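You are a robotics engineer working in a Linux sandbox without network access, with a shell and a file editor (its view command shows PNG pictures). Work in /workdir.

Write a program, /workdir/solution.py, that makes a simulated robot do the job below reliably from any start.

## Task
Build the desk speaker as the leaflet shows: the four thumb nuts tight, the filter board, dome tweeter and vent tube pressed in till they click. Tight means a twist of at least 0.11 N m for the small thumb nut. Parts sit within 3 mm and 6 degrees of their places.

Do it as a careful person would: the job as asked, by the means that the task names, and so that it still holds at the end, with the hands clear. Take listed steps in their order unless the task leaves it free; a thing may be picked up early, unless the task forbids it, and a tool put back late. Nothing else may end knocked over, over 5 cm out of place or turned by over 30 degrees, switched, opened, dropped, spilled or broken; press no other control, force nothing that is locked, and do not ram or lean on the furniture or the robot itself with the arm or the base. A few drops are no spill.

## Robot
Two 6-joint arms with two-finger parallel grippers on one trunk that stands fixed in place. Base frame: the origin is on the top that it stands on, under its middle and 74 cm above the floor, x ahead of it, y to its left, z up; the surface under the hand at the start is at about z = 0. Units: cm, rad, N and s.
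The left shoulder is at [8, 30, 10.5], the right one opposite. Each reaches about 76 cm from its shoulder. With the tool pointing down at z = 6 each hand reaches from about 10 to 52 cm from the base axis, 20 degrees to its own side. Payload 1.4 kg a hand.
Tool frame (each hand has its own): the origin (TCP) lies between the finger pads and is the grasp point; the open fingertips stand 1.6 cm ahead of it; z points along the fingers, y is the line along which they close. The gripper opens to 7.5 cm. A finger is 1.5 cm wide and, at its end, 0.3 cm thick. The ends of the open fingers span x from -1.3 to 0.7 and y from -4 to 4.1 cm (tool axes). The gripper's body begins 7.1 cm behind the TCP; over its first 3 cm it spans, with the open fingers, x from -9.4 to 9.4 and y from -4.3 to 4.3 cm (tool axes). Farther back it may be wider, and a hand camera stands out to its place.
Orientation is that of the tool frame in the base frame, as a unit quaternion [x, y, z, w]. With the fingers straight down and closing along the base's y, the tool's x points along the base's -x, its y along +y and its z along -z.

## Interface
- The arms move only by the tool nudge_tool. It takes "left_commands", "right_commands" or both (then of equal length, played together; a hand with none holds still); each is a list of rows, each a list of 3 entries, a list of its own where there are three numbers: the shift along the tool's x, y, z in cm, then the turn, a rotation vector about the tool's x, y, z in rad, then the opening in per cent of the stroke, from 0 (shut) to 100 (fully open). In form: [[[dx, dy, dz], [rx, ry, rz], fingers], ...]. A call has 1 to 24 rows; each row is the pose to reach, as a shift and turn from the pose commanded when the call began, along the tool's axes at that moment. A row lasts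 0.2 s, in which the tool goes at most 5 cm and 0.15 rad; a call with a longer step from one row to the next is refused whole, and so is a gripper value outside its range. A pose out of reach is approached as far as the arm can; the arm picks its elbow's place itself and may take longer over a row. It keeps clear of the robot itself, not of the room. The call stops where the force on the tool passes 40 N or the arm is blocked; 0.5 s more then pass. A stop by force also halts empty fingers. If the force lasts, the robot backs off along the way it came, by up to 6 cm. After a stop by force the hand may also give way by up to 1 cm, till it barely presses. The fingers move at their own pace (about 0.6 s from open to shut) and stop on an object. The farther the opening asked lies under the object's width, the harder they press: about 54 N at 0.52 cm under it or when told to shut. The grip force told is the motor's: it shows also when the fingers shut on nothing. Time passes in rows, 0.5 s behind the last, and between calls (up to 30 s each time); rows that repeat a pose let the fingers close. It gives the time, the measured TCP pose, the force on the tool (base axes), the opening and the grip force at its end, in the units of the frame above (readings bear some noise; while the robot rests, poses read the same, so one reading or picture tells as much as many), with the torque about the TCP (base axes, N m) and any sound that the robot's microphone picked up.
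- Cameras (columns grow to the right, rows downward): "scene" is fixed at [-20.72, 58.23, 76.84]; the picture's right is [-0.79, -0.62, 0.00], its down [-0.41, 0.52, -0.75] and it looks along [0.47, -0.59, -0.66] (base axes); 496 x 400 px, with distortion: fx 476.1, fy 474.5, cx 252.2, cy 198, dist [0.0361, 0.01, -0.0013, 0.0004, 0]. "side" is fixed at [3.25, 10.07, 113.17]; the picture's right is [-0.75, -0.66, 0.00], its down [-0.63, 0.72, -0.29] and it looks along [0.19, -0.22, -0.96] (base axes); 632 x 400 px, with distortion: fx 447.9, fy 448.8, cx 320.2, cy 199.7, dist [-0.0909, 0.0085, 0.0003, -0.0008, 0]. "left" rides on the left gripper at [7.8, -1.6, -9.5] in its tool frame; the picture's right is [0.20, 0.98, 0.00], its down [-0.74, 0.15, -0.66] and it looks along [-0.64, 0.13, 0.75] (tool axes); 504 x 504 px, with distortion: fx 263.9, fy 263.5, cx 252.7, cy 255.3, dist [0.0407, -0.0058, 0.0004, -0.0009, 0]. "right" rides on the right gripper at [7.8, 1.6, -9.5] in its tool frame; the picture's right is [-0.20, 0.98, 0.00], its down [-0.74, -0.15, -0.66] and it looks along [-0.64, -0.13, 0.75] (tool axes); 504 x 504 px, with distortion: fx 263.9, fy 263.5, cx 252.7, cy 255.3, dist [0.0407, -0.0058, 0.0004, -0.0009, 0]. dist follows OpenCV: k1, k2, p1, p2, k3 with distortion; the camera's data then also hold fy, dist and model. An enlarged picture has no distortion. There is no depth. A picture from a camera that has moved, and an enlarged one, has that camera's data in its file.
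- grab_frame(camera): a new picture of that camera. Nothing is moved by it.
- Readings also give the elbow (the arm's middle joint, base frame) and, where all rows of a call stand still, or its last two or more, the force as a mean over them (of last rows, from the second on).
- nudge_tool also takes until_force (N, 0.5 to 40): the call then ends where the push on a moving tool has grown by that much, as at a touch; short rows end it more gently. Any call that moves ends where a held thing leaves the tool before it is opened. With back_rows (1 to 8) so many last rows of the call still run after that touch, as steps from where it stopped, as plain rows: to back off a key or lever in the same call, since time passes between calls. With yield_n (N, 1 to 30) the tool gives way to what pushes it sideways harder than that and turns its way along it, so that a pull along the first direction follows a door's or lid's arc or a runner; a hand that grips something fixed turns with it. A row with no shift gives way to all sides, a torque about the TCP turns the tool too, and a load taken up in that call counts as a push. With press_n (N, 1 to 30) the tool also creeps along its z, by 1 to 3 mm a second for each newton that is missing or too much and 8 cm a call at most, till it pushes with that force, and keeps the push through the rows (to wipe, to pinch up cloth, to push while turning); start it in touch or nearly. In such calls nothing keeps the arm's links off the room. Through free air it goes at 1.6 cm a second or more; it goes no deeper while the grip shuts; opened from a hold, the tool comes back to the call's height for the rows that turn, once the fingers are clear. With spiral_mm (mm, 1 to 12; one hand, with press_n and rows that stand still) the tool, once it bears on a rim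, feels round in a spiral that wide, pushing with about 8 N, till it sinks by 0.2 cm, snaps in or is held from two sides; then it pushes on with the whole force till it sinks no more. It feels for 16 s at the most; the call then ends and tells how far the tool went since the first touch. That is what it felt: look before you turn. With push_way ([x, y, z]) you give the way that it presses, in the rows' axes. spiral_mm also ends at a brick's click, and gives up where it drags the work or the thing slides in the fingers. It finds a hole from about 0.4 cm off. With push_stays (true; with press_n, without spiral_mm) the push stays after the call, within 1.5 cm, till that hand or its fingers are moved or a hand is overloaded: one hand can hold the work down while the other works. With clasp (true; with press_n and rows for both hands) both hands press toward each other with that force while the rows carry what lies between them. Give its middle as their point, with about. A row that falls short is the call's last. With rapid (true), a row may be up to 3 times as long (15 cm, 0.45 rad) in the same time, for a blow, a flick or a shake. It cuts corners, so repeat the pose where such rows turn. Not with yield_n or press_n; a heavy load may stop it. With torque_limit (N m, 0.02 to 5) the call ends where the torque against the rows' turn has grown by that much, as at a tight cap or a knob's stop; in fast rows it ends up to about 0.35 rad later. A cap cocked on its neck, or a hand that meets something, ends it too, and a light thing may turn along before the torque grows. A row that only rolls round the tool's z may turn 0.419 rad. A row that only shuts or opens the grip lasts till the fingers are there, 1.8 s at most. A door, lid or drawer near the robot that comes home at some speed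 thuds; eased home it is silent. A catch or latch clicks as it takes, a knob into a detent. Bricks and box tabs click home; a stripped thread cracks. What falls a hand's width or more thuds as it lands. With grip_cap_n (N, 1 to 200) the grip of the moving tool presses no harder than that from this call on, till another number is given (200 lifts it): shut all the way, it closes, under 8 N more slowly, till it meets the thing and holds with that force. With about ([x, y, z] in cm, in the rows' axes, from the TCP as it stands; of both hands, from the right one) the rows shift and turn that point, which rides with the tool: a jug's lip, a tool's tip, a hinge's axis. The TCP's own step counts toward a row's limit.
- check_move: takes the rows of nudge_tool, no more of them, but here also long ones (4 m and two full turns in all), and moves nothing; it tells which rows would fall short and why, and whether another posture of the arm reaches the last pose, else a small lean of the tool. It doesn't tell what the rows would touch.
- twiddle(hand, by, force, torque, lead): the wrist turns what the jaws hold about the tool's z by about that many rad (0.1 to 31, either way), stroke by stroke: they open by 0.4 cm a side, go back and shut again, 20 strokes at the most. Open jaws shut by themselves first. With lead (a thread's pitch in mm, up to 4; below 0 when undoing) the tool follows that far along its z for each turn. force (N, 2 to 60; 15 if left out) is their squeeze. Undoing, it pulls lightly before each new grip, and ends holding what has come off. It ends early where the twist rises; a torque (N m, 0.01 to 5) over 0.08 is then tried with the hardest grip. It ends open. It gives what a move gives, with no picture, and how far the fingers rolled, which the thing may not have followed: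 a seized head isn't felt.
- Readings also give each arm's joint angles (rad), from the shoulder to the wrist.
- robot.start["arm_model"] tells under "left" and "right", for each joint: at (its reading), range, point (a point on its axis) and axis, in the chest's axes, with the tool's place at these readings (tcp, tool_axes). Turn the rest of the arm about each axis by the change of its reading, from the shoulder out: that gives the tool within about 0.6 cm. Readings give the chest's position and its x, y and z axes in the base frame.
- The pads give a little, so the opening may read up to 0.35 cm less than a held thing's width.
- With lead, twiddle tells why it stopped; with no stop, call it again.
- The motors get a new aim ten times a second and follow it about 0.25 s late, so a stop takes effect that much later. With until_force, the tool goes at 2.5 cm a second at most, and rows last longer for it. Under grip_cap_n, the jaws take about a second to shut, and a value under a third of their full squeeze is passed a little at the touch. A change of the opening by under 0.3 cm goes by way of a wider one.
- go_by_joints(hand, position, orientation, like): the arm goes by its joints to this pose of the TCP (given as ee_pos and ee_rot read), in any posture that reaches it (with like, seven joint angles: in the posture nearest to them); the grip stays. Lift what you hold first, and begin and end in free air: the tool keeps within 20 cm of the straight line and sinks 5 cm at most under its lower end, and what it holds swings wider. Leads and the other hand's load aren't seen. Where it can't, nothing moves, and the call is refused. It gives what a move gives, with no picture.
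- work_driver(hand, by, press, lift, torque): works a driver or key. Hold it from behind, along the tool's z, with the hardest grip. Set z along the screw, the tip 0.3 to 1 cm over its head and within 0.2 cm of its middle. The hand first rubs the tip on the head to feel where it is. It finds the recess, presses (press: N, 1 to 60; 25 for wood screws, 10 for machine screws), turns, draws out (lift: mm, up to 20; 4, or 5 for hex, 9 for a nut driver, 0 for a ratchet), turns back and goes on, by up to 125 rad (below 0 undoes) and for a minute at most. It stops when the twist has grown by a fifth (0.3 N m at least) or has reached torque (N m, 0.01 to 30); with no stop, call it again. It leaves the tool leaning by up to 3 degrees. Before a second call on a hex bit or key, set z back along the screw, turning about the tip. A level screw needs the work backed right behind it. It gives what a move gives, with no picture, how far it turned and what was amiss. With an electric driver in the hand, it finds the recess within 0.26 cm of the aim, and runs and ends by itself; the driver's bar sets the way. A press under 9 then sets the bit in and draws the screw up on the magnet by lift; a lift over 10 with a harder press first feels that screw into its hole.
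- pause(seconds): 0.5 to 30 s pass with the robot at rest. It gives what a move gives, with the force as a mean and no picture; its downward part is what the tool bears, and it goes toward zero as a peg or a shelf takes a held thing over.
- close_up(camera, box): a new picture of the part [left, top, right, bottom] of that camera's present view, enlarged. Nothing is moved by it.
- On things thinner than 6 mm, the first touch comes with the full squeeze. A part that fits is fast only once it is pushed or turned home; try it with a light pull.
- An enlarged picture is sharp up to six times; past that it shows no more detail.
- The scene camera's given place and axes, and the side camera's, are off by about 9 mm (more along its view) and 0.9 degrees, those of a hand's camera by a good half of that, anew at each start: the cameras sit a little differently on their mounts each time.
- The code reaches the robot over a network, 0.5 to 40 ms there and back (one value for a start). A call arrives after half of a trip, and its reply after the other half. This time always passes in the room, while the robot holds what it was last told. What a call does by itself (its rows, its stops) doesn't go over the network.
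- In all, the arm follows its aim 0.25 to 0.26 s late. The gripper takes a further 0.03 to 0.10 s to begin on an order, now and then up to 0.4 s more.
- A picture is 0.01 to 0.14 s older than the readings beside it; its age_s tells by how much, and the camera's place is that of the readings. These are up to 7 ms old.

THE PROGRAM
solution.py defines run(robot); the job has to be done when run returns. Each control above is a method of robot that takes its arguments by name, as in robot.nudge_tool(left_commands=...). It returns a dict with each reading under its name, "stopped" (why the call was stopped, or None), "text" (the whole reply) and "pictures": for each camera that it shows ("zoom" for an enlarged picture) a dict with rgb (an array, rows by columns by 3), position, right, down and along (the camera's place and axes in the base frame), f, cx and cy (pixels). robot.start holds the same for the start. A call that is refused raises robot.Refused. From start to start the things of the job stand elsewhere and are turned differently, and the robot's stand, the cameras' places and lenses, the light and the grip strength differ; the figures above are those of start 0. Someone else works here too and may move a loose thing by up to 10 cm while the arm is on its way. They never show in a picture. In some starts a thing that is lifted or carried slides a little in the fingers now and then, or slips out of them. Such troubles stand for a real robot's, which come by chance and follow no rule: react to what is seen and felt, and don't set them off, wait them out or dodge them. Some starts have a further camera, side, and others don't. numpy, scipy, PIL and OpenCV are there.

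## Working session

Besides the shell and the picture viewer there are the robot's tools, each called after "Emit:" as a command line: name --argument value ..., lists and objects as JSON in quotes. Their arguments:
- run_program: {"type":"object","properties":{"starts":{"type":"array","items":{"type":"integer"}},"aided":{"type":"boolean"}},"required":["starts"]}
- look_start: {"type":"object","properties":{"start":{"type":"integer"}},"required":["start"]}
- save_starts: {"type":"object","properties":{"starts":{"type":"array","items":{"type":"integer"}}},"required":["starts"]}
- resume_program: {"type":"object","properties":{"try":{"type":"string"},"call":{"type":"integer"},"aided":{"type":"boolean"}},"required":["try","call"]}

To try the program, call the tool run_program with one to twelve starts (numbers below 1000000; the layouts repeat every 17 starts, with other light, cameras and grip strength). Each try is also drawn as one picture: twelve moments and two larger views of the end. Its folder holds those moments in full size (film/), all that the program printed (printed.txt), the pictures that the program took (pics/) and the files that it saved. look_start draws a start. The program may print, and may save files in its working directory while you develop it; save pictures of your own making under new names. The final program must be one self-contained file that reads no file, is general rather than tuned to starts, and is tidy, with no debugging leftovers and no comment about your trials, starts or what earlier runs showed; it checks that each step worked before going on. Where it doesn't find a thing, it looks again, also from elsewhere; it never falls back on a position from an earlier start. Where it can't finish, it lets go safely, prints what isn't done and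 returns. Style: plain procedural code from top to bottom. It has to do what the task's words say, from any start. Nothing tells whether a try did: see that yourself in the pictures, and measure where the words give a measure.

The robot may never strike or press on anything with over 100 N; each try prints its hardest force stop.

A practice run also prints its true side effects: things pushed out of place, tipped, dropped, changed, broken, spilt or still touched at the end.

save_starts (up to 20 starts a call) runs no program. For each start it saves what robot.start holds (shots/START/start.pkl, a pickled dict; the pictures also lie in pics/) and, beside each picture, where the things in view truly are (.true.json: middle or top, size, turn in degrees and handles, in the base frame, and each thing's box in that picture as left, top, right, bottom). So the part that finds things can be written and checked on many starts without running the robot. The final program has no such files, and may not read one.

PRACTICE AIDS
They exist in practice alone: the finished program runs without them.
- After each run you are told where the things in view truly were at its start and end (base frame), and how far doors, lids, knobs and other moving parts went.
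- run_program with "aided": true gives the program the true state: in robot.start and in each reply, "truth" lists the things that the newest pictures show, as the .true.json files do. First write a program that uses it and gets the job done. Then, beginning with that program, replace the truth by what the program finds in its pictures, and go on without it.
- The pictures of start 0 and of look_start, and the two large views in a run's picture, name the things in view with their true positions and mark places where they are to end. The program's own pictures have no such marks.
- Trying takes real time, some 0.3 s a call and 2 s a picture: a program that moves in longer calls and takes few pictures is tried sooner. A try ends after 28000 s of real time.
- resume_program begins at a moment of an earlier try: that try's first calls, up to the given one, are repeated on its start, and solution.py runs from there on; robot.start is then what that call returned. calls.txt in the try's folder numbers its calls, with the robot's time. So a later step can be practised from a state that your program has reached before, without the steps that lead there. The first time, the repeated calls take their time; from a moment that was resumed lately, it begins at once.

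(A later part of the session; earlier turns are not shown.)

```bash
cd /workdir; cat src/9job.py
```

```text
# ---------------------------------------------------------------- the job

# The leaflet's steps: the part, what it goes on, its place there, the heights above that place from which it is
# lowered and at which the fit begins, and the force that seats it.
STEPS = [("board", "cabinet", (6.2, 0, 1.2), 7.0, 0.38, 14), ("ring", "cabinet", (-4.6, 0, 1.2), 7.0, 2.0, 8),
         ("brace", "cabinet", (1.8, 0, 1.2), 7.0, 6.0, 8),
         *[("dowel", "cabinet", (10.3 * a, 5.8 * b, 5.4), 3.0, 1.8, 6) for a, b in CORNERS],
         ("baffle", "cabinet", (0, 0, 7.2), 2.5, 1.2, 10), ("driver", "baffle", (-4.6, 0, -2.42), 5.5, 1.4, 8),
         *[("nut", "baffle", (-4.6 + 3.32 * a, 3.32 * b, 2.1), 1.9, 0.5, 3) for a, b in CORNERS],
         ("tube", "baffle", (6.2, -3.4, -2.4), 4.6, 3.6, 14), ("tweeter", "baffle", (6.2, 2.7, -0.6), 2.8, 1.8, 14)]
CLICKING = ("board", "tube", "tweeter")
# Where the fingertips can press a part home: the height of its top, and by how much they open less than for its grip.
TOPS = {"board": (2.6, 0.9), "ring": (2.2, 1.5), "brace": (5.9, 0.9), "dowel": (3.0, 0.9), "baffle": (1.2, 1.4), "tube": (4.5, 0.85), "tweeter": (2.7, 1.0)}
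# For the nuts: the fingers' opening between strokes, the turn in rad down to the seat, and the twist in N m that has to be felt.
NUT_OPENING, THREAD, TIGHT = 3.8, 38.5, 0.2
# Parts without a chamfer can be tipped in, a corner first: that corner, the lean toward it and how far it starts inside.
TIPPING = {"board": ((2, 2.8), (0.07, 0.05), 0.3), "brace": ((0.45, 5.75), (0.17, 0.035), 0.3),
           "tube": ((1.06, 1.06), (0.1, 0.1), 0.22), "tweeter": ((1.2, 1.2), (0.1, 0.1), 0.22)}


def look_at_work(view, shifts=(0,)):
    """Fits the speaker in a picture, if need be where it has been moved to. Tells whether it was seen."""
    seen = sight(view, work(), 0.4, shifts)
    for thing in known("fitted") + [one("cabinet")]:
        if thing is not work() and thing["kind"] in LANDMARKS:
            sight(view, thing)
    return seen


def other_views(hand, margin):
    """Enlarged pictures of the speaker from the other cameras that have it in view."""
    for name, camera in W["cameras"].items():
        middle = apply(inv(where(camera)) @ where(work()), work()["shape"]["middle"])
        if name != hand and middle[2] > 10 and in_view(camera, project(camera, middle), 20):
            yield snap(name, around(work(), margin))


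def find_work(hand):
    """Makes sure of where the speaker stands, with the other cameras if the hand's own can't tell."""
    return look_at_work(snap(hand), (0.1, 1, 5)) or any(look_at_work(view, (0.1, 1, 5)) for view in other_views(hand, 9))


def misfit(job):
    """Shift and turn of the part from its place."""
    return untwist(inv(job["place"]) @ relative(job["host"], job["thing"])[0])


def aim(job, height, sideways=(0, 0), turn=(0, 0, 0), pivot=(0, 0)):
    """The tool's pose with the part turned about a point of its foot, and that point so high over its place."""
    mouth = where(job["host"]) @ job["place"] @ at(*np.add(pivot, sideways), height)
    return tool_for(job["hand"], mouth @ twist((0, 0, 0, *turn)) @ inv(at(*pivot, 0)))


def inspect(job, thorough):
    """Looks at the part in the fingers and at where it is to go. False if the part is gone."""
    view = snap(job["hand"], around(job["thing"], 1.5))
    seen = look_at_work(view)
    if not check_load(job["hand"], view):
        return False
    for view in other_views(job["hand"], 2.5) if thorough and not seen else ():
        if look_at_work(view, (0.1, 1)):
            loosen(dict(slot=W[job["hand"]]["states"][SLACK]), 3 * SLACK_SPREAD)
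            sight(view, job["thing"])
    return True


def drop_in(job, off):
    """Lowers the part straight onto its hole."""
    hand, entry = job["hand"], job["entry"]
    settle(hand, aim(job, entry + 0.3, off), relative(W[hand], job["thing"])[0][:3, 3], 0.07)
    shift(hand, aim(job, entry - 0.8, off), 0.25)


def tip_in(job):
    """Dips a corner of the part into its hole, slides it against the far side and rights the part there."""
    hand, entry, (corner, lean, inset) = job["hand"], job["entry"], TIPPING[job["thing"]["kind"]]
    points, bodies, ways = hand_points(hand, W[hand]["gap"]), obstacles(hand), []
    for side in np.array(CORNERS):
        turn, pivot = np.array([-side[1] * lean[1], side[0] * lean[0], 0]), side * corner
        script = [(0.4, -inset, 1), (-0.8, -inset, 1), (-0.8, 0.7, 1), (-0.95, 0.5, -0.1), (-1.1, 0, 0)]
        tools = [aim(job, entry + height, side * push, turn * share, pivot) for height, push, share in script]
        qs = [readings_for(hand, T) for T in tools]
        room = min(10 * min(joint_room(q) for q in qs), clearance(hand, qs[:1], points, bodies, tools[:1])[0], 0.5)
        ways.append((room + W["rng"].uniform(0, 0.15), tools))
    tools = max(ways, key=lambda way: way[0])[1]
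    land(hand, tools[0])
    poses = [as_read(hand, T) for T in tools]
    nudge(hand, [T for a, b, count in zip(poses, poses[1:], (5, 7, 9, 3)) for T in between(a, b, count)])


def enter(job, attempt):
    """Starts the part in its hole. False if it stays on the rim or is gone."""
    hand, entry = job["hand"], job["entry"]
    land(hand, aim(job, entry + 0.6))
    if attempt in (2, 5):
        find_work(hand)
    if not inspect(job, attempt > 0):
        return False
    if job["thing"]["kind"] in TIPPING and attempt % 3:
        tip_in(job)
    else:
        drop_in(job, W["rng"].normal(0, 0.035 * max(0, min(attempt - 1, 4)), 2))
    off = misfit(job)
    note("ENTER", job["thing"]["kind"], attempt, off[:3] - (0, 0, entry), np.degrees(off[3:]))  #DEV
    depth = 0.5 if job["thing"]["kind"] == "brace" else min(0.3, 0.55 * entry)
    return off[2] < entry - depth and np.linalg.norm(off[:2]) < 0.3


def bear_down(hand, T, force):
    """Pushes down past a pose until the tool bears with that force, and eases off short of pulling."""
    left = shift(hand, at(0, 0, -0.3 - force / 7) @ T, 0.5, until_force=force)[hand + "_ft_force"][2]
    if left > 7:
        nudge(hand, between(W[hand]["aimed"], at(0, 0, (left - 4) / 9) @ W[hand]["aimed"], 3))


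def press_on(job, force):
    """Presses on the part's top with the fingertips. Returns how high over its place they stopped."""
    hand, thing, way = job["hand"], job["thing"], job["thing"]["way"]
    top, inset = TOPS[thing["kind"]]
    T = where(job["host"]) @ job["place"] @ at(0, 0, top - way["way"][0][2]) @ way["grip"]
    set_fingers(hand, max(0.1, way["width"] - inset))
    settle(hand, at(0, 0, max(0, misfit(job)[2]) + 0.6) @ T, (0, 0, 1.6), 0.12, 2)
    bear_down(hand, T, force)
    height = where(W[hand])[2, 3] - T[2, 3]
    note("PRESS", thing["kind"], force, height, W["clicked"])  #DEV
    shift(hand, at(0, 0, 1.2) @ T, 0.6)
    set_fingers(hand, way["opening"] - 0.4)
    rise(hand, max(0, job["high"] - top + way["way"][0][2] - 1.2))
    return height


def find_placed(job, height, dropped):
    """Looks for the part about so high over its place, and round about if it isn't there or has fallen."""
    thing, host = job["thing"], job["host"]
    put(thing, host, job["place"] @ at(0, 0, height), [0.03, 0.03, 0.3, 0.01, 0.01, 0.01])
    view = snap(job["hand"], around(thing, 2.5))
    look_at_work(view)
    seen = sight(view, thing)
    if seen is False or dropped and not seen:
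        put(thing, host, job["place"] @ at(0, 0, job["entry"] / 2), [0.7, 0.7, 0.2 + job["entry"] / 2, 0.1, 0.1, 0.15])
        seen = sight(view, thing, 0.5) or seen
        if not seen:
            put(thing, host, job["place"], [0.03, 0.03, 0.3, 0.01, 0.01, 0.01])
    return seen


def seat(job, height, dropped):
    """Checks a part that is over its place and out of the fingers, and presses it home if need be. Tells whether it is home."""
    thing, kind = job["thing"], job["thing"]["kind"]
    thing["state"] = "loose"
    for presses in range(4):
        seen, off = find_placed(job, max(height, 0), dropped and not presses), misfit(job)
        note("PLACED", kind, seen, off[:3], np.degrees(off[3:]), W["clicked"], truth_place(thing))  #DEV
        clicked = W["clicked"] and kind in CLICKING
        if not clicked and (seen is False or not seen and (height < -0.8 or dropped and kind not in TOPS)):
            lose(thing)
            break
        if not clicked and (np.linalg.norm(off[:2]) > 0.3 or off[2] > job["entry"] + 0.3):
            break
        if kind in CLICKING:
            home = (presses or off[2] < 0.07) if clicked else presses > 1 and seen and off[2] < 0.05
        else:
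            home = off[2] < 0.5 if presses or kind not in TOPS else seen and off[2] < 0.15
        if home:
            put(thing, job["host"], job["place"], [0.03, 0.03, 0.05, 0.003, 0.003, 0.01])
            thing["state"] = "fitted"
        if home or presses == 3 or kind not in TOPS:
            break
        height = press_on(job, job["force"] + 4 + 7 * presses)
    return thing["state"] == "fitted"


def insert(hand, step, place):
    """Brings the load over its place and seats it. False if it isn't there in the end."""
    kind, host, _, high, entry, force = step
    job = dict(hand=hand, thing=W[hand]["load"], host=one(host), place=place, high=high, entry=entry, force=force)
    W["clicked"] = False
    for _ in range(3):
        above = aim(job, high)
        if not travel(hand, readings_for(hand, above)):
            return False
        find_work(hand)
        if not check_load(hand) or np.linalg.norm(aim(job, high)[:3, 3] - above[:3, 3]) < 1:
            break
    if high - entry > 2 and W[hand]["load"]:
        land(hand, aim(job, high))
    for attempt in range(8):
        if W[hand]["load"] and enter(job, attempt):
            bear_down(hand, aim(job, 0), force)
            if misfit(job)[2] > 0.9 and inspect(job, False):
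                bear_down(hand, aim(job, 0), 1.5 * force)
            if W[hand]["load"]:
                height = misfit(job)[2]
                note("PUSH", kind, misfit(job)[:3], np.degrees(misfit(job)[3:]))  #DEV
                let_go(hand, high)
                return seat(job, height / 2, False)
        if not W[hand]["load"]:
            rise(hand, max(0, high - entry))
            set_fingers(hand, job["thing"]["way"]["opening"])
            return seat(job, 0, True)
        shift(hand, aim(job, entry + 0.6, misfit(job)[:2]), 0.6)
    shift(hand, aim(job, high))
    return False


def nut_tool(turning, angle, height=0.0):
    """The tool's pose with its fingertips round a nut, just over the driver's rim, turned clockwise by an angle."""
    return where(one("baffle")) @ turning["seat"] @ at(0, 0, height, -angle) @ grip_pose((0, 0, 0.6, 0), turning["tilt"], 0)


def widest_swing(nut, seat):
    """The hand and tilt that can turn a nut farthest in one stroke, with the angles at which that begins and ends."""
    angles, offers = np.arange(96) * np.pi / 24, []
    for hand in HANDS:
        points, bodies = hand_points(hand, NUT_OPENING), obstacles(hand, nut, arms=False)
        for tilt in TILTS[np.abs(TILTS) < 0.6]:
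            turning = dict(hand=hand, tilt=tilt, seat=seat, nut=nut)
            tools = np.array([nut_tool(turning, angle) for angle in angles[:48]])
            qs = np.array([rough_readings(hand, T) for T in tools])
            good = np.array([joint_room(q) > 0.06 for q in qs])
            if good.any():
                good[good] = clearance(hand, qs[good], points, bodies, tools[good]) > 0
            for arc in np.split(angles, np.nonzero(~np.tile(good, 2))[0]):
                arc = arc[1:]
                entries = [a for a in arc if joint_room(rough_readings(hand, nut_tool(turning, a, 2.4))) > 0.04]
                if len(arc) > 4 and entries:
                    merit = len(arc) - 12 * abs(tilt) + (hand == W["working"]) - 8 * nut["failed"].count((hand, (None, tilt, 0)))
                    offers.append((merit, dict(turning, first=arc[0], last=arc[-1], angle=entries[len(entries) // 2])))
    return max(offers, key=lambda offer: offer[0])[1] if offers else None


def stroke(turning, first, last, grip):
    """Goes back with open fingers, grips the nut and turns it, pressing lightly. Returns the twist then felt, or None."""
    hand = turning["hand"]
    back, forth = (np.linspace(a, b, 2 + int(abs(b - a) / 0.42)) for a, b in ((turning["angle"], first), (first, last)))
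    poses = [as_read(hand, nut_tool(turning, a)) for a in [*back, first]] + [as_read(hand, nut_tool(turning, a, -0.15)) for a in forth[1:]]
    reply = nudge(hand, [W[hand]["aimed"]] + poses[1:], [NUT_OPENING] * len(back) + [0] * len(forth), rapid=True, grip_cap_n=grip)
    turning["angle"] = last
    note("STROKE", f"{last - first:.2f}", grip, reply[hand + "_moment"], apply(inv(nut_tool(turning, last)) @ where(W[hand]), (0, 0, 1.6)))  #DEV
    return reply[hand + "_moment"][2] if reply["whole"] and W[hand]["gap"] > 1.4 else None


def run_down(turning):
    """Spins a nut down with a light grip, then tightens it with a firm one; the fingers slip before the thread is harmed."""
    nut, first, last, firm = turning["nut"], turning["first"], turning["last"], 0
    for _ in range(90):
        if nut["to go"] > 0:
            felt = stroke(turning, first, min(last, first + nut["to go"] + 0.5), 22)
            nut["to go"] -= last - first
        else:
            felt = stroke(turning, (first + last) / 2 - 0.3, (first + last) / 2 + 0.3, min(54, 42 + 4 * firm))
            firm += 1
            nut["tight"] = nut["tight"] + 1 if felt and felt > TIGHT else nut["tight"]
            nut["to go"] = 4 if firm % 3 == 0 and not nut["tight"] else 0
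        if felt is None or nut["tight"] >= 2 or firm > 13:
            break


def tighten(nut, seat):
    """Screws down a nut that rests on its stud. True when it lies on the driver's rim and has been felt to be tight."""
    nut.update({"to go": THREAD, "tight": 0, "failed": []})
    for _ in range(4):
        turning = widest_swing(nut, seat)
        if turning is None:
            return False
        hand = turning["hand"]
        note("SWING", hand, turning["tilt"], turning["last"] - turning["first"])  #DEV
        nut["failed"].append((hand, (None, turning["tilt"], 0)))
        use(hand)
        W[hand]["opening"] = NUT_OPENING
        if not travel(hand, readings_for(hand, nut_tool(turning, turning["angle"], 2.4))):
            continue
        find_work(hand)
        if look(hand, nut, 1.5) is False:
            lose(nut)
            return False
        for height in (1.6, 0.1):
            land(hand, nut_tool(turning, turning["angle"], height))
            view = snap(hand, around(nut, 1.5))
            look_at_work(view)
            sight(view, nut)
        run_down(turning)
        set_fingers(hand, NUT_OPENING, grip_cap_n=200)
        rise(hand, 2.4)
        put(nut, one("baffle"), seat, [0.03, 0.03, 0.3, 0.005, 0.005, 0.01])
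        view = snap(hand, around(nut, 2.0))
        look_at_work(view)
        sight(view, nut)
        raised = (inv(seat) @ relative(one("baffle"), nut)[0])[2, 3]
        note("TIGHTENED", nut["tight"], raised, truth_place(nut))  #DEV
        if nut["tight"] >= 2 and raised < 0.3:
            return True
        nut.update({"to go": max(nut["to go"], THREAD * raised / 0.5), "tight": 0})
    return False


def do_step(step):
    """Fetches a part and fits it, beginning anew where that fails."""
    kind, host = step[0], one(step[1])
    overlook()
    for _ in range(12):
        if not survey(lambda: host["state"] != "missing" and any(thing["kind"] == kind for thing in known("loose"))):
            return False
        goal = where(host) @ at(*step[2])
        for thing in sorted((thing for thing in known("loose") if thing["kind"] == kind),
                            key=lambda thing: np.linalg.norm(where(thing)[:3, 3] - goal[:3, 3]) + 15 * len(thing["failed"])):
            way = plan(thing, goal, step[3])
            note("PLAN", kind, way and (way["hand"], GRIPS[kind].index(way["way"][0]), round(np.degrees(way["way"][1])), way["way"][2], way["final"], round(float(way["cost"]), 2)))  #DEV
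            if way:
                break
        else:
            return False
        hand, place = way["hand"], inv(where(host)) @ way["goal"]
        if take(thing, way) and (insert(hand, step, place) if way["final"] else set_down(hand, way["goal"])):
            if way["final"] and (kind != "nut" or tighten(thing, at(*step[2]) @ at(0, 0, -0.5))):
                return True
            if thing["state"] == "fitted":
                return False
        elif W[hand]["load"] and not put_away(hand):
            return False
    return False


def get_ready(robot):
    """Calibrates and finds the parts. A thing moved meanwhile would pass for a fault of the arms, so then it starts over."""
    for _ in range(3):
        begin(robot)
        calibrate()
        if not W["disturbed"]:
            break
    survey(lambda: not known("missing"), 8)


def clear_hands():
    """Puts down whatever is still held and lifts the hands away."""
    for hand in HANDS:
        if W[hand]["load"] and not put_away(hand):
            print("The", W[hand]["load"]["kind"], "is still in the", hand, "hand: there is no safe place for it within reach.")
    use(None)


def run(robot):
    done = 0
    try:
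        if resumed(robot): done = W["step"]  #DEV
        if not DEV["resume"]: get_ready(robot)  #DEV
        get_ready(robot)  #FINAL
        while done < len(STEPS) and do_step(STEPS[done]):  #FINAL
        while done < min(len(STEPS), DEV["stop"]) and (done in DEV["skip"].get(START, ()) or checkpoint(done) or do_step(STEPS[done]) or go_on(done)):  #DEV
            done += 1
        clear_hands()
    except (robot.Refused, np.linalg.LinAlgError) as error:
        print("Stopped:", error)
        note("FAILED", "exception", __import__("traceback").format_exc())  #DEV
        clear_hands()
    finally:  #DEV
        note_end()  #DEV
    print("The speaker is built." if done == len(STEPS) else "Not done: " + ", ".join(step[0] for step in STEPS[done:]) + ".")
```

```bash
cd /workdir; cat src/4fit.py src/5see.py
```

```text
# ---------------------------------------------------------------- fitting a shape to a picture

def cast(scene, rays):
    """Depth, colour and index of what the camera's rays meet first; scene lists (shape, pose in the camera)."""
    depth, colour, which = np.full(len(rays), 1e4), np.zeros(len(rays), int), np.full(len(rays), -1)
    unit = rays / np.linalg.norm(rays, axis=1)[:, None]
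    for n, (body, T) in enumerate(scene):
        centre = apply(T, body["middle"])
        near = np.nonzero(centre @ centre - np.maximum(unit @ centre, 0) ** 2 < body["radius"] ** 2)[0]
        if not len(near):
            continue
        normals = body["planes"][:, :3]
        slope = (rays[near] @ T[:3, :3]).astype(np.float32) @ normals.T + np.float32(1e-9)
        t = -(normals @ inv(T)[:3, 3] + body["planes"][:, 3]).astype(np.float32) / slope
        enter = np.maximum.reduceat(np.where(slope < 0, t, -1e4), body["starts"], axis=1)
        leave = np.minimum.reduceat(np.where(slope > 0, t, 1e4), body["starts"], axis=1)
        tint = np.tile(body["colour"], (len(near), 1))
        for h in np.nonzero(body["hole"])[0]:
            first, last = enter[:, h:h + 1], leave[:, h:h + 1]
            inside = (first < last) & (enter[:, :h] > first - 0.01) & (enter[:, :h] < last) & ~body["hole"][:h]
            enter[:, :h] = np.where(inside, last + 0.005, enter[:, :h])
            tint[:, :h][inside] = body["colour"][h]
        enter[(enter >= leave) | (enter < 0) | body["hole"]] = 1e4
        nearest = np.arange(len(near)), enter.argmin(1)
        front = enter[nearest] < depth[near]
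        depth[near[front]], colour[near[front]], which[near[front]] = enter[nearest][front], tint[nearest][front], n
    return depth, colour, which


def tones(rgb):
    v = np.log(np.asarray(rgb, np.float32) + 8)
    return np.stack([v.mean(-1), v[..., 0] - v[..., 1], v[..., 2] - v[..., 1]], -1)


def likeness(image, colour):
    mean, spread = np.array(COLOURS[colour], np.float32)
    return 1 / (1 + np.sum(((image - mean) / spread) ** 2, -1) / 6) ** 3


def colour_map(view, colour):
    if colour not in view["maps"]:
        view["maps"][colour] = likeness(view["image"], colour)
    return view["maps"][colour]


def lookup(image, uv):
    return cv2.remap(image, np.ascontiguousarray(uv, np.float32), None, cv2.INTER_LINEAR)


def project(view, points):
    return points[..., :2] / np.maximum(points[..., 2:], 0.1) * view["focal"] + view["centre"]


def rays_of(view, uv):
    return np.c_[(uv - view["centre"]) / view["focal"], np.ones(len(uv))]


def in_view(view, uv, margin):
    return np.all((uv > margin) & (uv < view["size"] - 1 - margin), -1)


def flow(view, T, points):
    """Motion of the body's points in the picture for a small shift and turn of the body in its own axes."""
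    p = apply(T, points)
    J = np.zeros((len(p), 2, 3))
    J[:, [0, 1], [0, 1]], J[:, :, 2] = view["focal"] / p[:, 2:], -view["focal"] * p[:, :2] / p[:, 2:] ** 2
    J = J @ T[:3, :3]
    return np.concatenate([J, np.cross(points[:, None], J)], 2)


def outline(view, body, T, others, count):
    """Points on the visible edges of a body, their normals in the picture and the colours at both sides."""
    a, b = body["points"][body["ends"][:, 0]], body["points"][body["ends"][:, 1]]
    facing = np.einsum("ijk,ik->ij", body["faces"], inv(T)[:3, 3] - a) > 0
    edge = (facing[:, 0] != facing[:, 1]) | (np.sum(body["faces"][:, 0] * body["faces"][:, 1], 1) < 0.8)
    edge &= (apply(T, a)[:, 2] > 1) & (apply(T, b)[:, 2] > 1)
    a, b = a[edge], b[edge]
    along = project(view, apply(T, b)) - project(view, apply(T, a))
    length = np.minimum(np.linalg.norm(along, axis=1), 1200) + 1e-6
    marks = np.arange(0.5, length.sum(), max(2.0, length.sum() / count))
    k = np.searchsorted(np.cumsum(length), marks)
    points = a[k] + ((np.cumsum(length)[k] - marks) / length[k])[:, None] * (b - a)[k]
    z, uv = apply(T, points)[:, 2], project(view, apply(T, points))
    normal = along[k, ::-1] * [1, -1] / (np.linalg.norm(along[k], axis=1)[:, None] + 1e-9)
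    scene = [(body, T)] + others
    keep = np.nonzero(in_view(view, uv, 5))[0]
    keep = keep[cast(scene, rays_of(view, uv[keep]))[0] > z[keep] - 0.06]
    beside = np.vstack([uv[keep] - 2 * normal[keep], uv[keep] + 2 * normal[keep]])
    depth, colour, which = (v.reshape(2, -1) for v in cast(scene, rays_of(view, beside)))
    z, step = z[keep], 2 * z[keep] / view["focal"][0]
    shows = (colour[0] != colour[1]) | (np.abs(np.sum(z / depth, 0) - 2) * z > 0.5 * step)
    good = shows & np.any(which == 0, 0) & np.all((which == 0) | (depth > z - 3 * step), 0)
    return points[keep[good]], uv[keep[good]], normal[keep[good]], colour[:, good]


def colour_scores(view, body, T, others, shifts, reach):
    """How well the colours at both sides of the edges agree, for each small change of the pose."""
    points, uv, normal, _ = outline(view, body, T, others, 500)
    if len(uv) < 8:
        return np.full(len(shifts), -4.0)
    probes = np.vstack([uv - reach * normal, uv + reach * normal])
    colours = cast([(body, T)] + others, rays_of(view, probes))[1]
    J = np.tile(flow(view, T, points), (2, 1, 1)).astype(np.float32)
    places = probes.astype(np.float32) + np.einsum("nia,ka->kni", J, shifts.astype(np.float32), optimize=True)
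    scores = [np.log(0.03 + lookup(colour_map(view, COLOUR_NAMES[c]), places[:, colours == c])).sum(1) for c in np.unique(colours)]
    return sum(scores) / len(probes)


def blur_of(view, body, T, cov):
    """By how many pixels the body may be off."""
    J = flow(view, T, body["middle"] + np.vstack([np.eye(3), -np.eye(3)]) * body["radius"] * 0.3)
    return np.sqrt(np.median(np.einsum("nia,ab,nib->n", J, cov, J)))


def search(view, body, T, cov, others):
    """Coarse pose, by drawing poses ever closer round those whose colours agree best."""
    x, spread, weights = np.zeros(6), cov, np.linspace(1, 0.05, 25) ** 2
    scale = view["focal"][0] / max(apply(T, body["middle"])[2], 3)
    for turn in range(6):
        shifts = W["rng"].standard_normal((1500 if turn < 2 else 500, 6)) @ np.linalg.cholesky(spread).T
        reach = np.clip(0.4 * blur_of(view, body, T, spread), 2, max(2, min(0.45, body["radius"] / 6) * scale))
        draws = x + shifts
        scores = 60 * colour_scores(view, body, T @ twist(x), others, shifts, reach) - 0.5 * np.sum(draws @ np.linalg.inv(cov) * draws, 1)
        best = draws[np.argsort(-scores)[:25]]
        x, spread = weights @ best / weights.sum(), 0.8 * np.cov(best.T, aweights=weights) + 0.12 * spread
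    return T @ twist(x)


def edge_candidates(view, uv, normal, colours):
    """Offsets along each normal where an edge shows, and how much it looks like the expected one."""
    line = uv[:, None] + np.arange(-13, 14)[None, :, None] * normal[:, None]
    rgb = sum(lookup(view["smooth"], line + k * normal[:, None, ::-1] * [1, -1]) for k in (-1, 0, 1)) / 3
    profile, change = tones(rgb) - view["balance"], rgb[:, 4:-2] - rgb[:, 2:-4]
    step = np.sqrt(change.mean(2) ** 2 + 2 * (change[..., 0] - change[..., 1]) ** 2 + (change[..., 2] - change[..., 1]) ** 2)
    power = 1 / (1 + (0.08 * (rgb[:, 3:-3].mean(2) + 25) / (step + 1e-6)) ** 2)
    for side, beside in zip(colours, (profile[:, :-6], profile[:, 6:])):
        for c in np.unique(side):
            power[side == c] *= 0.1 + likeness(beside[side == c], COLOUR_NAMES[c]) ** 0.5
    before, middle, after = step[:, :-2], step[:, 1:-1], step[:, 2:]
    peak = (middle >= before) & (middle > after)
    offsets = np.arange(-9, 10) + 0.5 * (before - after) / np.minimum(before - 2 * middle + after, -1e-6)
    return np.where(peak, offsets, 99), power[:, 1:-1] * peak


def refine(view, body, T, prior, cov, others):
    """Gauss-Newton fit of the edges. Returns the pose, its information and the share of the edges found."""
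    belief = np.linalg.inv(cov)
    for span in (9, 5, 3, 2):
        points, uv, normal, colours = outline(view, body, T, others, 1600)
        if len(uv) < 8:
            return T, np.zeros((6, 6)), 0.0
        offsets, power = edge_candidates(view, uv, normal, colours)
        J = np.einsum("ni,nia->na", normal, flow(view, T, points)) * [1, 1, 1, 1, 1, not body["turned"]]
        x, gap = np.zeros(6), untwist(inv(prior) @ T)
        for width in np.geomspace(span, span / 2, 4):
            error = offsets - (J @ x)[:, None]
            weight = power / (1 + (error / width) ** 2) ** 2
            chosen = np.arange(len(uv)), weight.argmax(1)
            w = weight[chosen] * min(1, 40 / (weight[chosen].sum() + 1e-9)) / max(0.7, width / 2) ** 2
            information = (J.T * w) @ J
            x = x + np.linalg.solve(information + belief, J.T @ (w * error[chosen]) - belief @ (gap + x))
        T = T @ twist(x)
    return T, information, float(np.mean(weight[chosen] > 0.12))


def agreement(view, body, T, others):
    """The share of a body that is in sight, how many pixels that is, and the shares of them in its colours and in those behind it."""
    corners = apply(T, body["points"])
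    if corners[:, 2].max() < 2:
        return 0, 0, 0, 0
    corners = project(view, corners[corners[:, 2] > 1])
    low, high = np.clip(corners.min(0), -300, 800), np.clip(corners.max(0), -300, 800)
    uv = np.stack(np.meshgrid(*np.linspace(low, high, 24).T), -1).reshape(-1, 2)
    uv = uv[cast([(body, T)], rays_of(view, uv))[2] == 0]
    _, colours, which = cast([(body, T)] + others, rays_of(view, uv))
    seen = (which == 0) & in_view(view, uv, 2)
    if not seen.any():
        return 0, 0, 0, 0
    pixels = lookup(view["image"], uv[None, seen])[0]
    like = np.array([likeness(pixels, name) for name in COLOUR_NAMES])
    own, behind = (like[c, np.arange(len(pixels))] for c in (colours[seen], cast(others, rays_of(view, uv[seen]))[1]))
    area = seen.sum() * np.prod(high - low) / 23 ** 2
    return seen.mean(), area, np.mean(own > np.maximum(0.04, like[0])), np.mean(behind > np.maximum(0.04, own))
# ---------------------------------------------------------------- looking at things and finding them

PARTS = ["cabinet", "baffle", "holder", "driver", "brace", "ring", "tweeter", "tube", "board"] + ["nut"] * 4 + ["dowel"] * 4
LANDMARKS = ("cabinet", "baffle", "holder", "driver")
# The colour that gives a thing away: its name, the size of the patch and how high that lies.
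MARKS = {"cabinet": ("oak", 12, 4), "baffle": ("oak", 11, 2), "holder": ("pale", 8, 1.8), "driver": ("yellow", 5, 4), "brace": ("ply", 4, 1),
         "ring": ("grey", 4, 2), "tweeter": ("black", 4, 2.3), "tube": ("slate", 3, 3), "board": ("blue", 1.8, 2), "nut": ("brass", 1.5, 1),
         "dowel": ("walnut", 0.8, 1.5)}
# How often a thing looks the same in one turn about its z; 0 for round things.
SYMMETRY = {"cabinet": 1, "baffle": 1, "holder": 1, "driver": 4, "brace": 2, "board": 1, "ring": 0, "tweeter": 0, "tube": 0, "nut": 0, "dowel": 0}
GRID_X, GRID_Y = np.arange(-25.0, 100), np.arange(-85.0, 100)
CELLS = np.stack(np.meshgrid(GRID_X, GRID_Y, [0.0], indexing="ij"), -1).reshape(-1, 3)


def known(*states):
    return [thing for thing in W["things"] if thing["state"] in (states or ("loose", "held", "fitted"))]


def one(kind):
    return next(thing for thing in W["things"] if thing["kind"] == kind)


def work():
    """The piece of the speaker that shows best from above."""
    return one("baffle") if one("baffle")["state"] == "fitted" else one("cabinet")


def limbs(hand):
    return list(zip(LIMBS, true_chain(hand, W[hand]["q"])[0][[0, 2, 3, 4, 5]]))


def scene_of(view, skip=None):
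    back = inv(where(view["camera"]))
    bodies = [(SHAPES["mat"], np.eye(4)), (MAST, np.eye(4))] + limbs("left") + limbs("right")
    bodies += [(thing["shape"], where(thing)) for thing in [W["left"], W["right"]] + known() if thing is not skip]
    return [(body, back @ T) for body, T in bodies]


def develop(name, picture):
    """Takes out a picture's distortion and colour cast; the green mat is the reference."""
    camera, rgb = W["cameras"][name], picture["rgb"]
    focal, centre = np.array([picture["f"], picture.get("fy", picture["f"])]), np.array([picture["cx"], picture["cy"]])
    if picture.get("dist") is not None:
        K = np.array([[focal[0], 0, centre[0]], [0, focal[1], centre[1]], [0, 0, 1]])
        maps = cv2.initUndistortRectifyMap(K, np.array(picture["dist"], float), None, K, rgb.shape[1::-1], cv2.CV_32FC1)
        rgb = cv2.remap(rgb, *maps, cv2.INTER_LINEAR, borderMode=cv2.BORDER_REPLICATE)
    smooth = cv2.GaussianBlur(rgb.astype(np.float32), (0, 0), 0.7)
    image = tones(smooth)
    green = image[(np.abs(image[..., 1] + 0.205) < 0.11) & (np.abs(image[..., 2] + 0.18) < 0.1)]
    weight = len(green) / image[..., 0].size * min(1, 264 / focal[0]) ** 2
    if len(green) > 200:
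        camera["balance"] += (np.median(green, 0) - COLOURS["mat"][0] - camera["balance"]) * weight / (weight + camera["trust"])
        camera["trust"] = min(1.0, camera["trust"] + weight)
    return dict(camera=camera, smooth=smooth, image=(image - camera["balance"]).astype(np.float32), balance=camera["balance"].copy(),
                pic=DEV["pics"],  #DEV
                focal=focal, centre=centre, size=np.array(rgb.shape[1::-1]), maps={})


def snap(name, points=None):
    """A new picture from a camera, enlarged round these points of the base frame if there are any."""
    if points is None:
        return develop(name, call("grab_frame", camera=name)["pictures"][name])
    camera = W["cameras"][name]
    uv, size = project(camera, apply(inv(where(camera)), points)), camera["size"]
    half = np.clip(np.ptp(uv, axis=0).max() / 2 + 12, 45, size.min() / 2 - 1)
    middle = np.clip((uv.min(0) + uv.max(0)) / 2, half, size - half - 1)
    return develop(name, call("close_up", camera=name, box=np.r_[middle - half, middle + half].tolist())["pictures"]["zoom"])


def around(thing, margin):
    """Corners of a box round a thing."""
    points = apply(where(thing), thing["shape"]["points"])
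    return np.stack(np.meshgrid(*np.c_[points.min(0) - margin, points.max(0) + margin]), -1).reshape(-1, 3)


def bolt_turn(view, T, others):
    """How far the driver is turned from a pose, by the light that comes through its four bolt holes; None if they don't show."""
    angles = np.radians(np.arange(45, 405, 0.25))
    points = apply(T, np.c_[4.7 * np.cos(angles), 4.7 * np.sin(angles), np.full(len(angles), 3.82)])
    uv = project(view, points)
    depth, _, which = cast([(SHAPES["driver"], T)] + others, rays_of(view, uv))
    clear = minimum_filter1d((which == 0) & (depth > points[:, 2] - 0.6) & in_view(view, uv, 3), 21, mode="wrap")
    ring = lookup(view["image"], uv[None])[0]
    light = (ring - median_filter(ring, (101, 1), mode="wrap")) * (1, 2, 2)
    light = np.where(light[:, 0] > -0.03, np.minimum(np.linalg.norm(light, axis=1), 0.35), 0) * clear
    folded = gaussian_filter1d(light.reshape(4, -1).sum(0), 5, mode="wrap")
    peak = folded.argmax()
    folded = np.roll(folded, 180 - peak) - np.median(folded)
    note("bolts", peak / 4, folded[180], np.delete(folded, np.s_[150:211]).max(), view["focal"][0] / points[0, 2])  #DEV
    if view["focal"][0] < 7 * points[0, 2] or folded[180] < max(0.15, 1.5 * np.delete(folded, np.s_[150:211]).max()):
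        return None
    offset = np.average(np.arange(-20, 21), weights=np.maximum(folded[160:201] - 0.3 * folded[180], 0))
    return np.radians(((peak + offset) / 4 + 45) % 90 - 45)


def best_fit(view, thing, others, T, cov, enough, gate):
    """Share of the edges found, pose, information and share of right colours of the best fit near a pose."""
    body, best = thing["shape"], (0, T, None, 0)
    blur = blur_of(view, body, T, cov)
    for attempt in range(3 if blur > 4 else 2):
        start = search(view, body, T, 2 * cov, others) if blur > 4 or attempt else T
        fitted, information, share = refine(view, body, start, T, cov, others)
        change, colours = untwist(inv(T) @ fitted), agreement(view, body, fitted, others)[2]
        if change @ np.linalg.solve(cov, change) < gate and colours > 0.5 and share > best[0]:
            best = share, fitted, information, colours
        if best[0] > enough + 0.15 * (blur > 8):
            break
    note_fit(view, thing, T, best, blur, cov, others)  #DEV
    return best


def accept(view, thing, fit, others):
    _, T, information, _ = fit
    turn = bolt_turn(view, T, others) if thing["kind"] == "driver" else None
    if turn is not None:
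        note("bolt turn", np.degrees(turn))  #DEV
        loosen(thing, [0, 0, 0, 0, 0, abs(turn) if abs(turn) > 0.025 else 0])
        T, information = T @ at(0, 0, 0, turn), information + np.diag([0, 0, 0, 0, 0, 0.006 ** -2])
    fuse(view["camera"], thing, T, information)


def resting(T, sideways, yaw, height=0.02, lean=0.002):
    """Covariance, in a thing's own axes, of a thing that rests on the bench."""
    A = adjoint(pose(T[:3, :3].T))
    return A @ np.diag(np.square([sideways, sideways, height, lean, lean, yaw])) @ A.T


def sight(view, thing, least=0.4, shifts=(0,)):
    """Fits a thing where it is expected, or shifted by about so many cm.

    True if it is there, False if it plainly isn't, None if the picture can't tell."""
    others, (T, _, cov) = scene_of(view, thing), relative(view["camera"], thing)
    part, pixels, match, behind = agreement(view, thing["shape"], T, others)
    if pixels < 40 or part < 0.25 and pixels < 5000:
        return None
    for shift in shifts if part > 0.5 or pixels > 12000 else shifts[:1]:
        slack, far = resting(where(thing), shift, min(0.3, 0.15 * shift), 0, 0), shift > 0.5
        fit = best_fit(view, thing, others, T, cov + slack, least + 0.1 + 0.1 * far, 20 if far else 45)
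        if fit[0] > least + 0.12 * far and fit[3] > 0.75 * far:
            if shift:
                loosen(one("cabinet") if thing["state"] == "fitted" else thing, slack)
            if far and np.linalg.norm(fit[1][:3, 3] - T[:3, 3]) > 1.2:
                note("MOVED", thing["kind"], untwist(inv(T) @ fit[1]))  #DEV
                W["disturbed"] = True
            accept(view, thing, fit, others)
            return True
    return False if match < 0.35 and behind > 0.45 and part > 0.6 and pixels > 80 else None


def ways_to_rest(kind):
    return [at(0, 0, {"baffle": 0.8, "brace": 0.6}.get(kind, 0))]


def unexplained(view):
    """Mask of the pixels in which nothing known stands before the bench."""
    columns, rows = (np.arange(1.5, n, 4) for n in view["size"])
    which = cast(scene_of(view), rays_of(view, np.stack(np.meshgrid(columns, rows), -1).reshape(-1, 2)))[2]
    return cv2.resize((which == 0).reshape(len(rows), -1).astype(np.float32), tuple(view["size"].tolist()))


def spots_of(view, kind, free):
    """Places on the bench where the picture shows a patch of the thing's colour."""
    colour, size, height = MARKS[kind]
    step, camera = size / 4, where(view["camera"])
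    grid = np.stack(np.meshgrid(np.arange(-18, 92, step), np.arange(-75, 90, step), [height], indexing="ij"), -1)[:, :, 0]
    seen = apply(inv(camera), grid)
    uv = project(view, seen)
    sharp = (seen[..., 2] > 4) & (view["focal"][0] * size > (4 if size < 2 else 14) * seen[..., 2]) & (camera[2, 3] > 0.25 * seen[..., 2])
    patch = np.minimum(1, 3 * lookup(colour_map(view, colour) * (colour_map(view, "mat") < 0.15) * free, uv)) * sharp
    mat = cv2.blur(lookup(colour_map(view, "mat"), uv), (13, 13))
    score, spots = (cv2.blur(patch, (4, 4)) - 0.8 * cv2.blur(patch, (13, 13))) * (mat > 0.08), []
    while len(spots) < 6 and score.max() > 0.22:
        i, j = np.unravel_index(score.argmax(), score.shape)
        spots.append(grid[i, j])
        score[np.linalg.norm(grid - grid[i, j], axis=2) < max(1.1 * size, 2.5)] = 0
    return spots


def discover(view, thing, spot):
    """Tries whether a missing thing lies at a spot, in each way and turn."""
    kind, body, others = thing["kind"], thing["shape"], scene_of(view)
    back, size, trials = inv(where(view["camera"])), MARKS[kind][1], []
    propped = (0.6, 0.05) if kind == "baffle" else ()
    steps = np.linspace(-1, 1, 15) * max(0.6 * size, 1.6)
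    shifts = np.stack(np.meshgrid(steps, steps, [0.0]), -1).reshape(-1, 3)
    reach = max(2, min(0.6, body["radius"] / 6) * view["focal"][0] / apply(back, spot)[2])
    for rest in ways_to_rest(kind):
        folds = 1 if abs(rest[2, 2]) < 0.99 else 0 if body["turned"] else SYMMETRY[kind]
        for yaw in np.arange(0, 2 * np.pi / folds - 0.01, np.pi / 10) if folds else [0]:
            T = at(spot[0], spot[1], 0, yaw) @ rest
            scores = colour_scores(view, body, back @ T, others, np.c_[shifts @ T[:3, :3], 0 * shifts], reach)
            trials.append((scores.max(), at(*shifts[scores.argmax()]) @ T))
    best = (0, None, None)
    for score, T in sorted(trials, key=lambda trial: -trial[0])[:3]:
        put(thing, None, T, resting(T, max(0.1 * size, 0.35), 0.15, *propped))
        expected, _, cov = relative(view["camera"], thing)
        start = search(view, body, expected, resting(T, max(0.1 * size, 0.35), 0.15, *propped) + 0.05 * cov, others)
        fitted, information, share = refine(view, body, start, expected, cov, others)
        part, pixels, match, _ = agreement(view, body, fitted, others)
        note("try", view["camera"]["name"], kind, T[:2, 3], f"score {score:.2f} share {share:.2f} part {part:.2f} px {pixels:.0f} match {match:.2f}")  #DEV
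        change = untwist(inv(expected) @ fitted)
        if part > 0.55 and pixels > 50 and match > 0.75 and share > best[0] and change @ np.linalg.solve(cov, change) < 30:
            best = share, fitted, information
    if best[0] < 0.5:
        return False
    T = inv(back) @ best[1]
    rest = max(ways_to_rest(kind), key=lambda way: way[2, :3] @ T[2, :3])
    T = upright(T @ inv(rest), 0) @ rest
    for other in known():
        if other["kind"] == kind and np.linalg.norm(where(other)[:3, 3] - T[:3, 3]) < 1 + 3 * doubt(view["camera"], other):
            return False
    put(thing, None, T, resting(T, 6, 0.5, *propped))
    fuse(view["camera"], thing, *refine(view, body, best[1], *relative(view["camera"], thing)[::2], others)[:2])
    thing["state"] = "loose"
    note_found(thing)  #DEV
    if kind == "holder" and one("brace")["state"] == "missing":
        thing["shape"], one("brace")["state"] = SHAPES["empty holder"], "loose"
        put(one("brace"), thing, at(0, 0, 0.6), [0.06, 0.4, 0.05, 0.003, 0.02, 0.01])
    return True


def lose(thing):
    note("lost", thing["kind"], where(thing)[:3, 3])  #DEV
    W["unseen"] = np.maximum(W["unseen"], np.where(np.linalg.norm(CELLS - where(thing)[:3, 3], axis=1) < 14, 6, 0.3))
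    thing["state"] = "missing"


def doubt(viewer, thing):
    """By how many cm a thing may be off, as seen from a camera or hand."""
    return np.sqrt(np.trace(relative(viewer, thing)[2][:3, :3]))


def observe(view, kinds=PARTS):
    """Checks the loose things in a picture, looks for the missing ones and notes what it shows of the bench."""
    for thing in [work() if thing["kind"] == "cabinet" else thing for thing in known("loose") if thing["kind"] in kinds]:
        unsure, big = doubt(view["camera"], thing), thing["kind"] in LANDMARKS
        if unsure < 0.7 * thing["shape"]["radius"] and sight(view, thing, 0.45, (0, 4) if big else (0,)) is False and unsure < 1:
            W["disturbed"] |= big
            if thing is not work() or not known("fitted"):
                lose(thing)
    free, back = unexplained(view), inv(where(view["camera"]))
    for kind in dict.fromkeys(thing["kind"] for thing in known("missing") if thing["kind"] in kinds):
        if kind == "brace" and one("holder")["state"] == "missing":
            continue
        for spot in spots_of(view, kind, free):
            thing = next((thing for thing in known("missing") if thing["kind"] == kind), None)
            if thing and lookup(free, project(view, apply(back, spot))[None, None]) > 0.3 and discover(view, thing, spot):
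                free = unexplained(view)
    note_bench(view, free)


def note_bench(view, free):
    """Keeps where a picture shows the mat and where something white, as the wall and the leaflet are."""
    image, camera = view["image"], dict(view["camera"])
    if camera["on"] is not None:
        camera["on"] = dict(hand=camera["name"], q=camera["on"]["q"])
    white = ((image[..., 0] > 0.15) & (np.abs(image[..., 1]) < 0.09) & (np.abs(image[..., 2]) < 0.13)).astype(np.float32)
    mat = (cv2.blur((colour_map(view, "mat") > 0.08).astype(np.float32), (5, 5)) > 0.85).astype(np.float32)
    masks = np.dstack([mat, cv2.blur(white, (15, 15)) > 0.4, free > 0.9]).astype(np.uint8)
    W["views"] = W["views"][:30] + [dict(camera=camera, masks=masks, focal=view["focal"], centre=view["centre"])]
    seen = apply(inv(where(camera)), CELLS)
    scale = view["focal"][0] / np.linalg.norm(seen, axis=1) * (seen[:, 2] > 1) * in_view(view, project(view, seen), 0)
    if camera["on"] is not None:
        W["unseen"] *= 1 - np.interp(scale, (2, 6), (0, 1)) * np.where(masks_at(W["views"][-1], seen)[:, 2], 0.8, 0.3)
    map_bench()


def masks_at(view, seen):
    return lookup(view["masks"], project(view, seen)[None])[0] * (seen[:, 2:] > 1)


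def find_leaflet(white, bare):
    """Pose of the leaflet's stand, whose footprint juts out from the wall; None if the map shows none."""
    offsets, best = np.stack(np.meshgrid(*[np.arange(-30, 31)] * 2, [0], indexing="ij"), -1)[:, :, 0], (1.1, None)
    for yaw in np.radians(np.arange(-105, 106, 3)):
        depth, across, _ = np.moveaxis(offsets @ rz(yaw), -1, 0)
        zones = [(np.abs(depth - middle) <= deep) & (np.abs(across - side) <= wide)
                 for middle, deep, side, wide in ((4.5, 4, 0, 21.5), (-1.5, 2, 0, 21.5), (5.5, 5, 24, 2.5), (5.5, 5, -24, 2.5))]
        inside, before, left, right = (cv2.filter2D(np.float32(white) - bare, -1, zone / zone.sum(), borderType=cv2.BORDER_CONSTANT) for zone in zones)
        score = (inside - before / 2 - (left + right) / 4) * (inside > 0.7) * (before < -0.3) * (np.maximum(left, right) < 0.4) * (left + right < -0.5)
        if score.max() > best[0]:
            best = score.max(), at(*CELLS[score.argmax()], yaw)
    note("leaflet", best[0], best[1] is not None and (best[1][:2, 3], np.degrees(untwist(best[1])[5])))  #DEV
    return best[1]


def map_bench():
    """Works out which cells are bare mat, and how high the white obstacles can be."""
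    votes, height = np.zeros((len(CELLS), 3)), np.full(len(CELLS), 45.0)
    for view in W["views"]:
        back = inv(where(view["camera"]))
        masks = masks_at(view, apply(back, CELLS))
        votes += masks * masks[:, 2:]
        for z in (2, 4, 7, 10, 14, 18, 24, 30):
            height = np.where(masks_at(view, apply(back, CELLS + (0, 0, z)))[:, 0], np.minimum(height, z), height)
    grid = (len(GRID_X), len(GRID_Y))
    W["bare"] = votes[:, 0] > 0.3 * votes[:, 2]
    white = ((votes[:, 1] > 0.45 * votes[:, 2]) & ~W["bare"]).astype(np.uint8).reshape(grid)
    white = cv2.morphologyEx(cv2.morphologyEx(white, cv2.MORPH_OPEN, np.ones((3, 3))), cv2.MORPH_CLOSE, np.ones((15, 15)))
    leaflet = find_leaflet(white, W["bare"].reshape(grid))
    W["fixtures"] = [(MAST, np.eye(4))] + ([] if leaflet is None else [(LEAFLET, leaflet)])
    if leaflet is not None:
        white[np.all(np.abs(apply(inv(leaflet), CELLS) - (8, 0, 0)) < (11, 26, 1), 1).reshape(grid)] = 0
    tall = cv2.morphologyEx((white * (~W["bare"] * height).reshape(grid)).astype(np.float32), cv2.MORPH_OPEN, np.ones((5, 5)))
    W["tall"] = cv2.dilate(tall, np.ones((11, 11)))
    outside, inside = (cv2.distanceTransform(mask.astype(np.uint8), cv2.DIST_L2, 5) for mask in (tall < 5, tall >= 5))
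    W["to tall"] = outside - inside
    W["sighted"] = votes[:, 2] > 0
```

```bash
cd /workdir; grep -n -E "PLAN|lost|found|new |FAILED|CHECKPOINT" runs/015_start72/log.txt | cut -c1-200 | head -60; echo; grep -n -E "PLAN|lost|found|new |FAILED|CHECKPOINT" runs/015_start68/log.txt | cut -c1-200 | head -70
```

```text
223:[37] CHECKPOINT step 0 call 37 cpu 23 wall 128
233:[39] PLAN board ('left', 0, 0, 12, True, 0.87)
279:[67] CHECKPOINT step 3 call 67 cpu 29 wall 228
291:[69] PLAN dowel ('left', 0, -8, 2, True, 0.8)
323:[89] CHECKPOINT step 4 call 89 cpu 34 wall 284
335:[91] PLAN dowel None
336:[91] PLAN dowel ('left', 0, 24, 22, True, 1.0)
374:[114] CHECKPOINT step 5 call 114 cpu 54 wall 374
386:[116] PLAN dowel ('right', 0, 24, 2, True, 1.2)
422:[138] CHECKPOINT step 6 call 138 cpu 57 wall 433
433:[140] PLAN dowel None
434:[140] FAILED 6 dowel
435:[140] CHECKPOINT step 7 call 140 cpu 76 wall 464
446:[142] PLAN baffle ('left', 0, 40, 0, True, 2.55)
449:[143] PLAN baffle ('left', 2, 16, 12, True, 3.27)
464:[153] PLAN baffle ('left', 0, 40, 0, True, 4.18)
465:[153] PLAN baffle ('left', 0, 40, 0, True, 5.58)
466:[153] PLAN baffle ('left', 0, 40, 0, True, 6.98)
467:[153] PLAN baffle ('left', 0, 40, 0, True, 8.38)
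468:[153] PLAN baffle ('left', 0, 40, 0, True, 9.78)
469:[153] PLAN baffle ('left', 0, 40, 0, True, 11.18)
470:[153] PLAN baffle ('left', 0, 40, 0, True, 12.58)
471:[153] PLAN baffle ('left', 0, 40, 0, True, 13.98)
472:[153] PLAN baffle ('left', 0, 40, 0, True, 15.38)
473:[153] PLAN baffle ('left', 0, 40, 0, True, 16.78)
474:[153] FAILED 7 baffle

227:[38] CHECKPOINT step 0 call 38 cpu 25 wall 144
238:[40] PLAN board ('right', 0, 16, 0, True, 0.98)
298:[77] CHECKPOINT step 3 call 77 cpu 37 wall 280
309:[79] PLAN dowel ('right', 0, 0, 0, True, 0.38)
343:[100] CHECKPOINT step 4 call 100 cpu 41 wall 333
354:[102] PLAN dowel ('right', 0, 0, 23, True, 0.64)
390:[123] CHECKPOINT step 5 call 123 cpu 46 wall 390
401:[125] PLAN dowel ('right', 0, 8, 1, True, 0.69)
404:[125] PLAN dowel ('right', 0, 0, 23, True, 0.46)
407:[125] PLAN dowel ('right', 0, 0, 7, True, 1.23)
410:[125] PLAN dowel ('right', 0, 0, 4, True, 1.01)
413:[125] PLAN dowel ('right', 0, 0, 18, True, 1.64)
416:[125] PLAN dowel ('right', 0, 0, 18, True, 1.45)
419:[125] PLAN dowel ('right', 0, 8, 22, True, 2.31)
422:[125] PLAN dowel ('right', 0, 0, 7, True, 2.3)
425:[125] PLAN dowel ('right', 0, 8, 4, True, 2.95)
428:[125] PLAN dowel ('right', 0, 0, 1, True, 2.92)
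431:[125] PLAN dowel ('right', 0, 0, 17, True, 3.8)
434:[125] PLAN dowel ('right', 0, 0, 16, True, 3.36)
437:[125] FAILED 5 dowel
438:[125] CHECKPOINT step 6 call 125 cpu 155 wall 523
449:[127] PLAN dowel ('right', 0, 0, 21, True, 3.77)
452:[127] PLAN dowel ('right', 0, 0, 8, True, 4.22)
455:[127] PLAN dowel ('right', 0, 0, 7, True, 4.85)
458:[127] PLAN dowel ('right', 0, 8, 21, True, 4.89)
461:[127] PLAN dowel ('right', 0, 0, 3, True, 5.35)
464:[127] PLAN dowel ('right', 0, 8, 2, True, 5.43)
467:[127] PLAN dowel ('right', 0, 0, 20, True, 5.87)
470:[127] PLAN dowel ('right', 0, 0, 8, True, 6.42)
473:[127] PLAN dowel ('right', 0, 0, 16, True, 6.39)
476:[127] PLAN dowel ('right', 0, 0, 17, True, 6.82)
479:[127] PLAN dowel ('right', 0, 0, 0, True, 7.19)
482:[127] PLAN dowel ('right', 0, 8, 23, True, 7.39)
485:[127] FAILED 6 dowel
486:[127] CHECKPOINT step 7 call 127 cpu 267 wall 667
497:[129] PLAN baffle ('left', 0, 8, 0, True, 1.57)
539:[148] PLAN baffle ('left', 1, 8, 12, True, 1.97)
565:[166] PLAN baffle ('left', 0, 8, 12, True, 2.13)
595:[185] PLAN baffle ('left', 2, 8, 12, True, 2.87)
609:[188] lost baffle [39.4 14.2  0. ]
620:[189] PLAN baffle ('right', 0, 32, 12, True, 1.91)
625:[190] PLAN baffle ('right', 3, 8, 0, True, 2.51)
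628:[190] PLAN baffle ('right', 0, 32, 12, True, 3.51)
631:[190] PLAN baffle ('left', 0, 8, 12, True, 4.13)
674:[210] PLAN baffle ('right', 1, 8, 0, True, 3.06)
679:[211] PLAN baffle ('right', 2, 8, 0, True, 3.26)
682:[211] PLAN baffle ('right', 1, 8, 0, True, 4.66)
685:[211] PLAN baffle ('left', 1, 8, 12, True, 4.68)
702:[213] lost baffle [20.13  7.65  0.  ]
708:[214] lost driver [30.26 -4.29  0.09]
917:[255] FAILED 7 baffle
```

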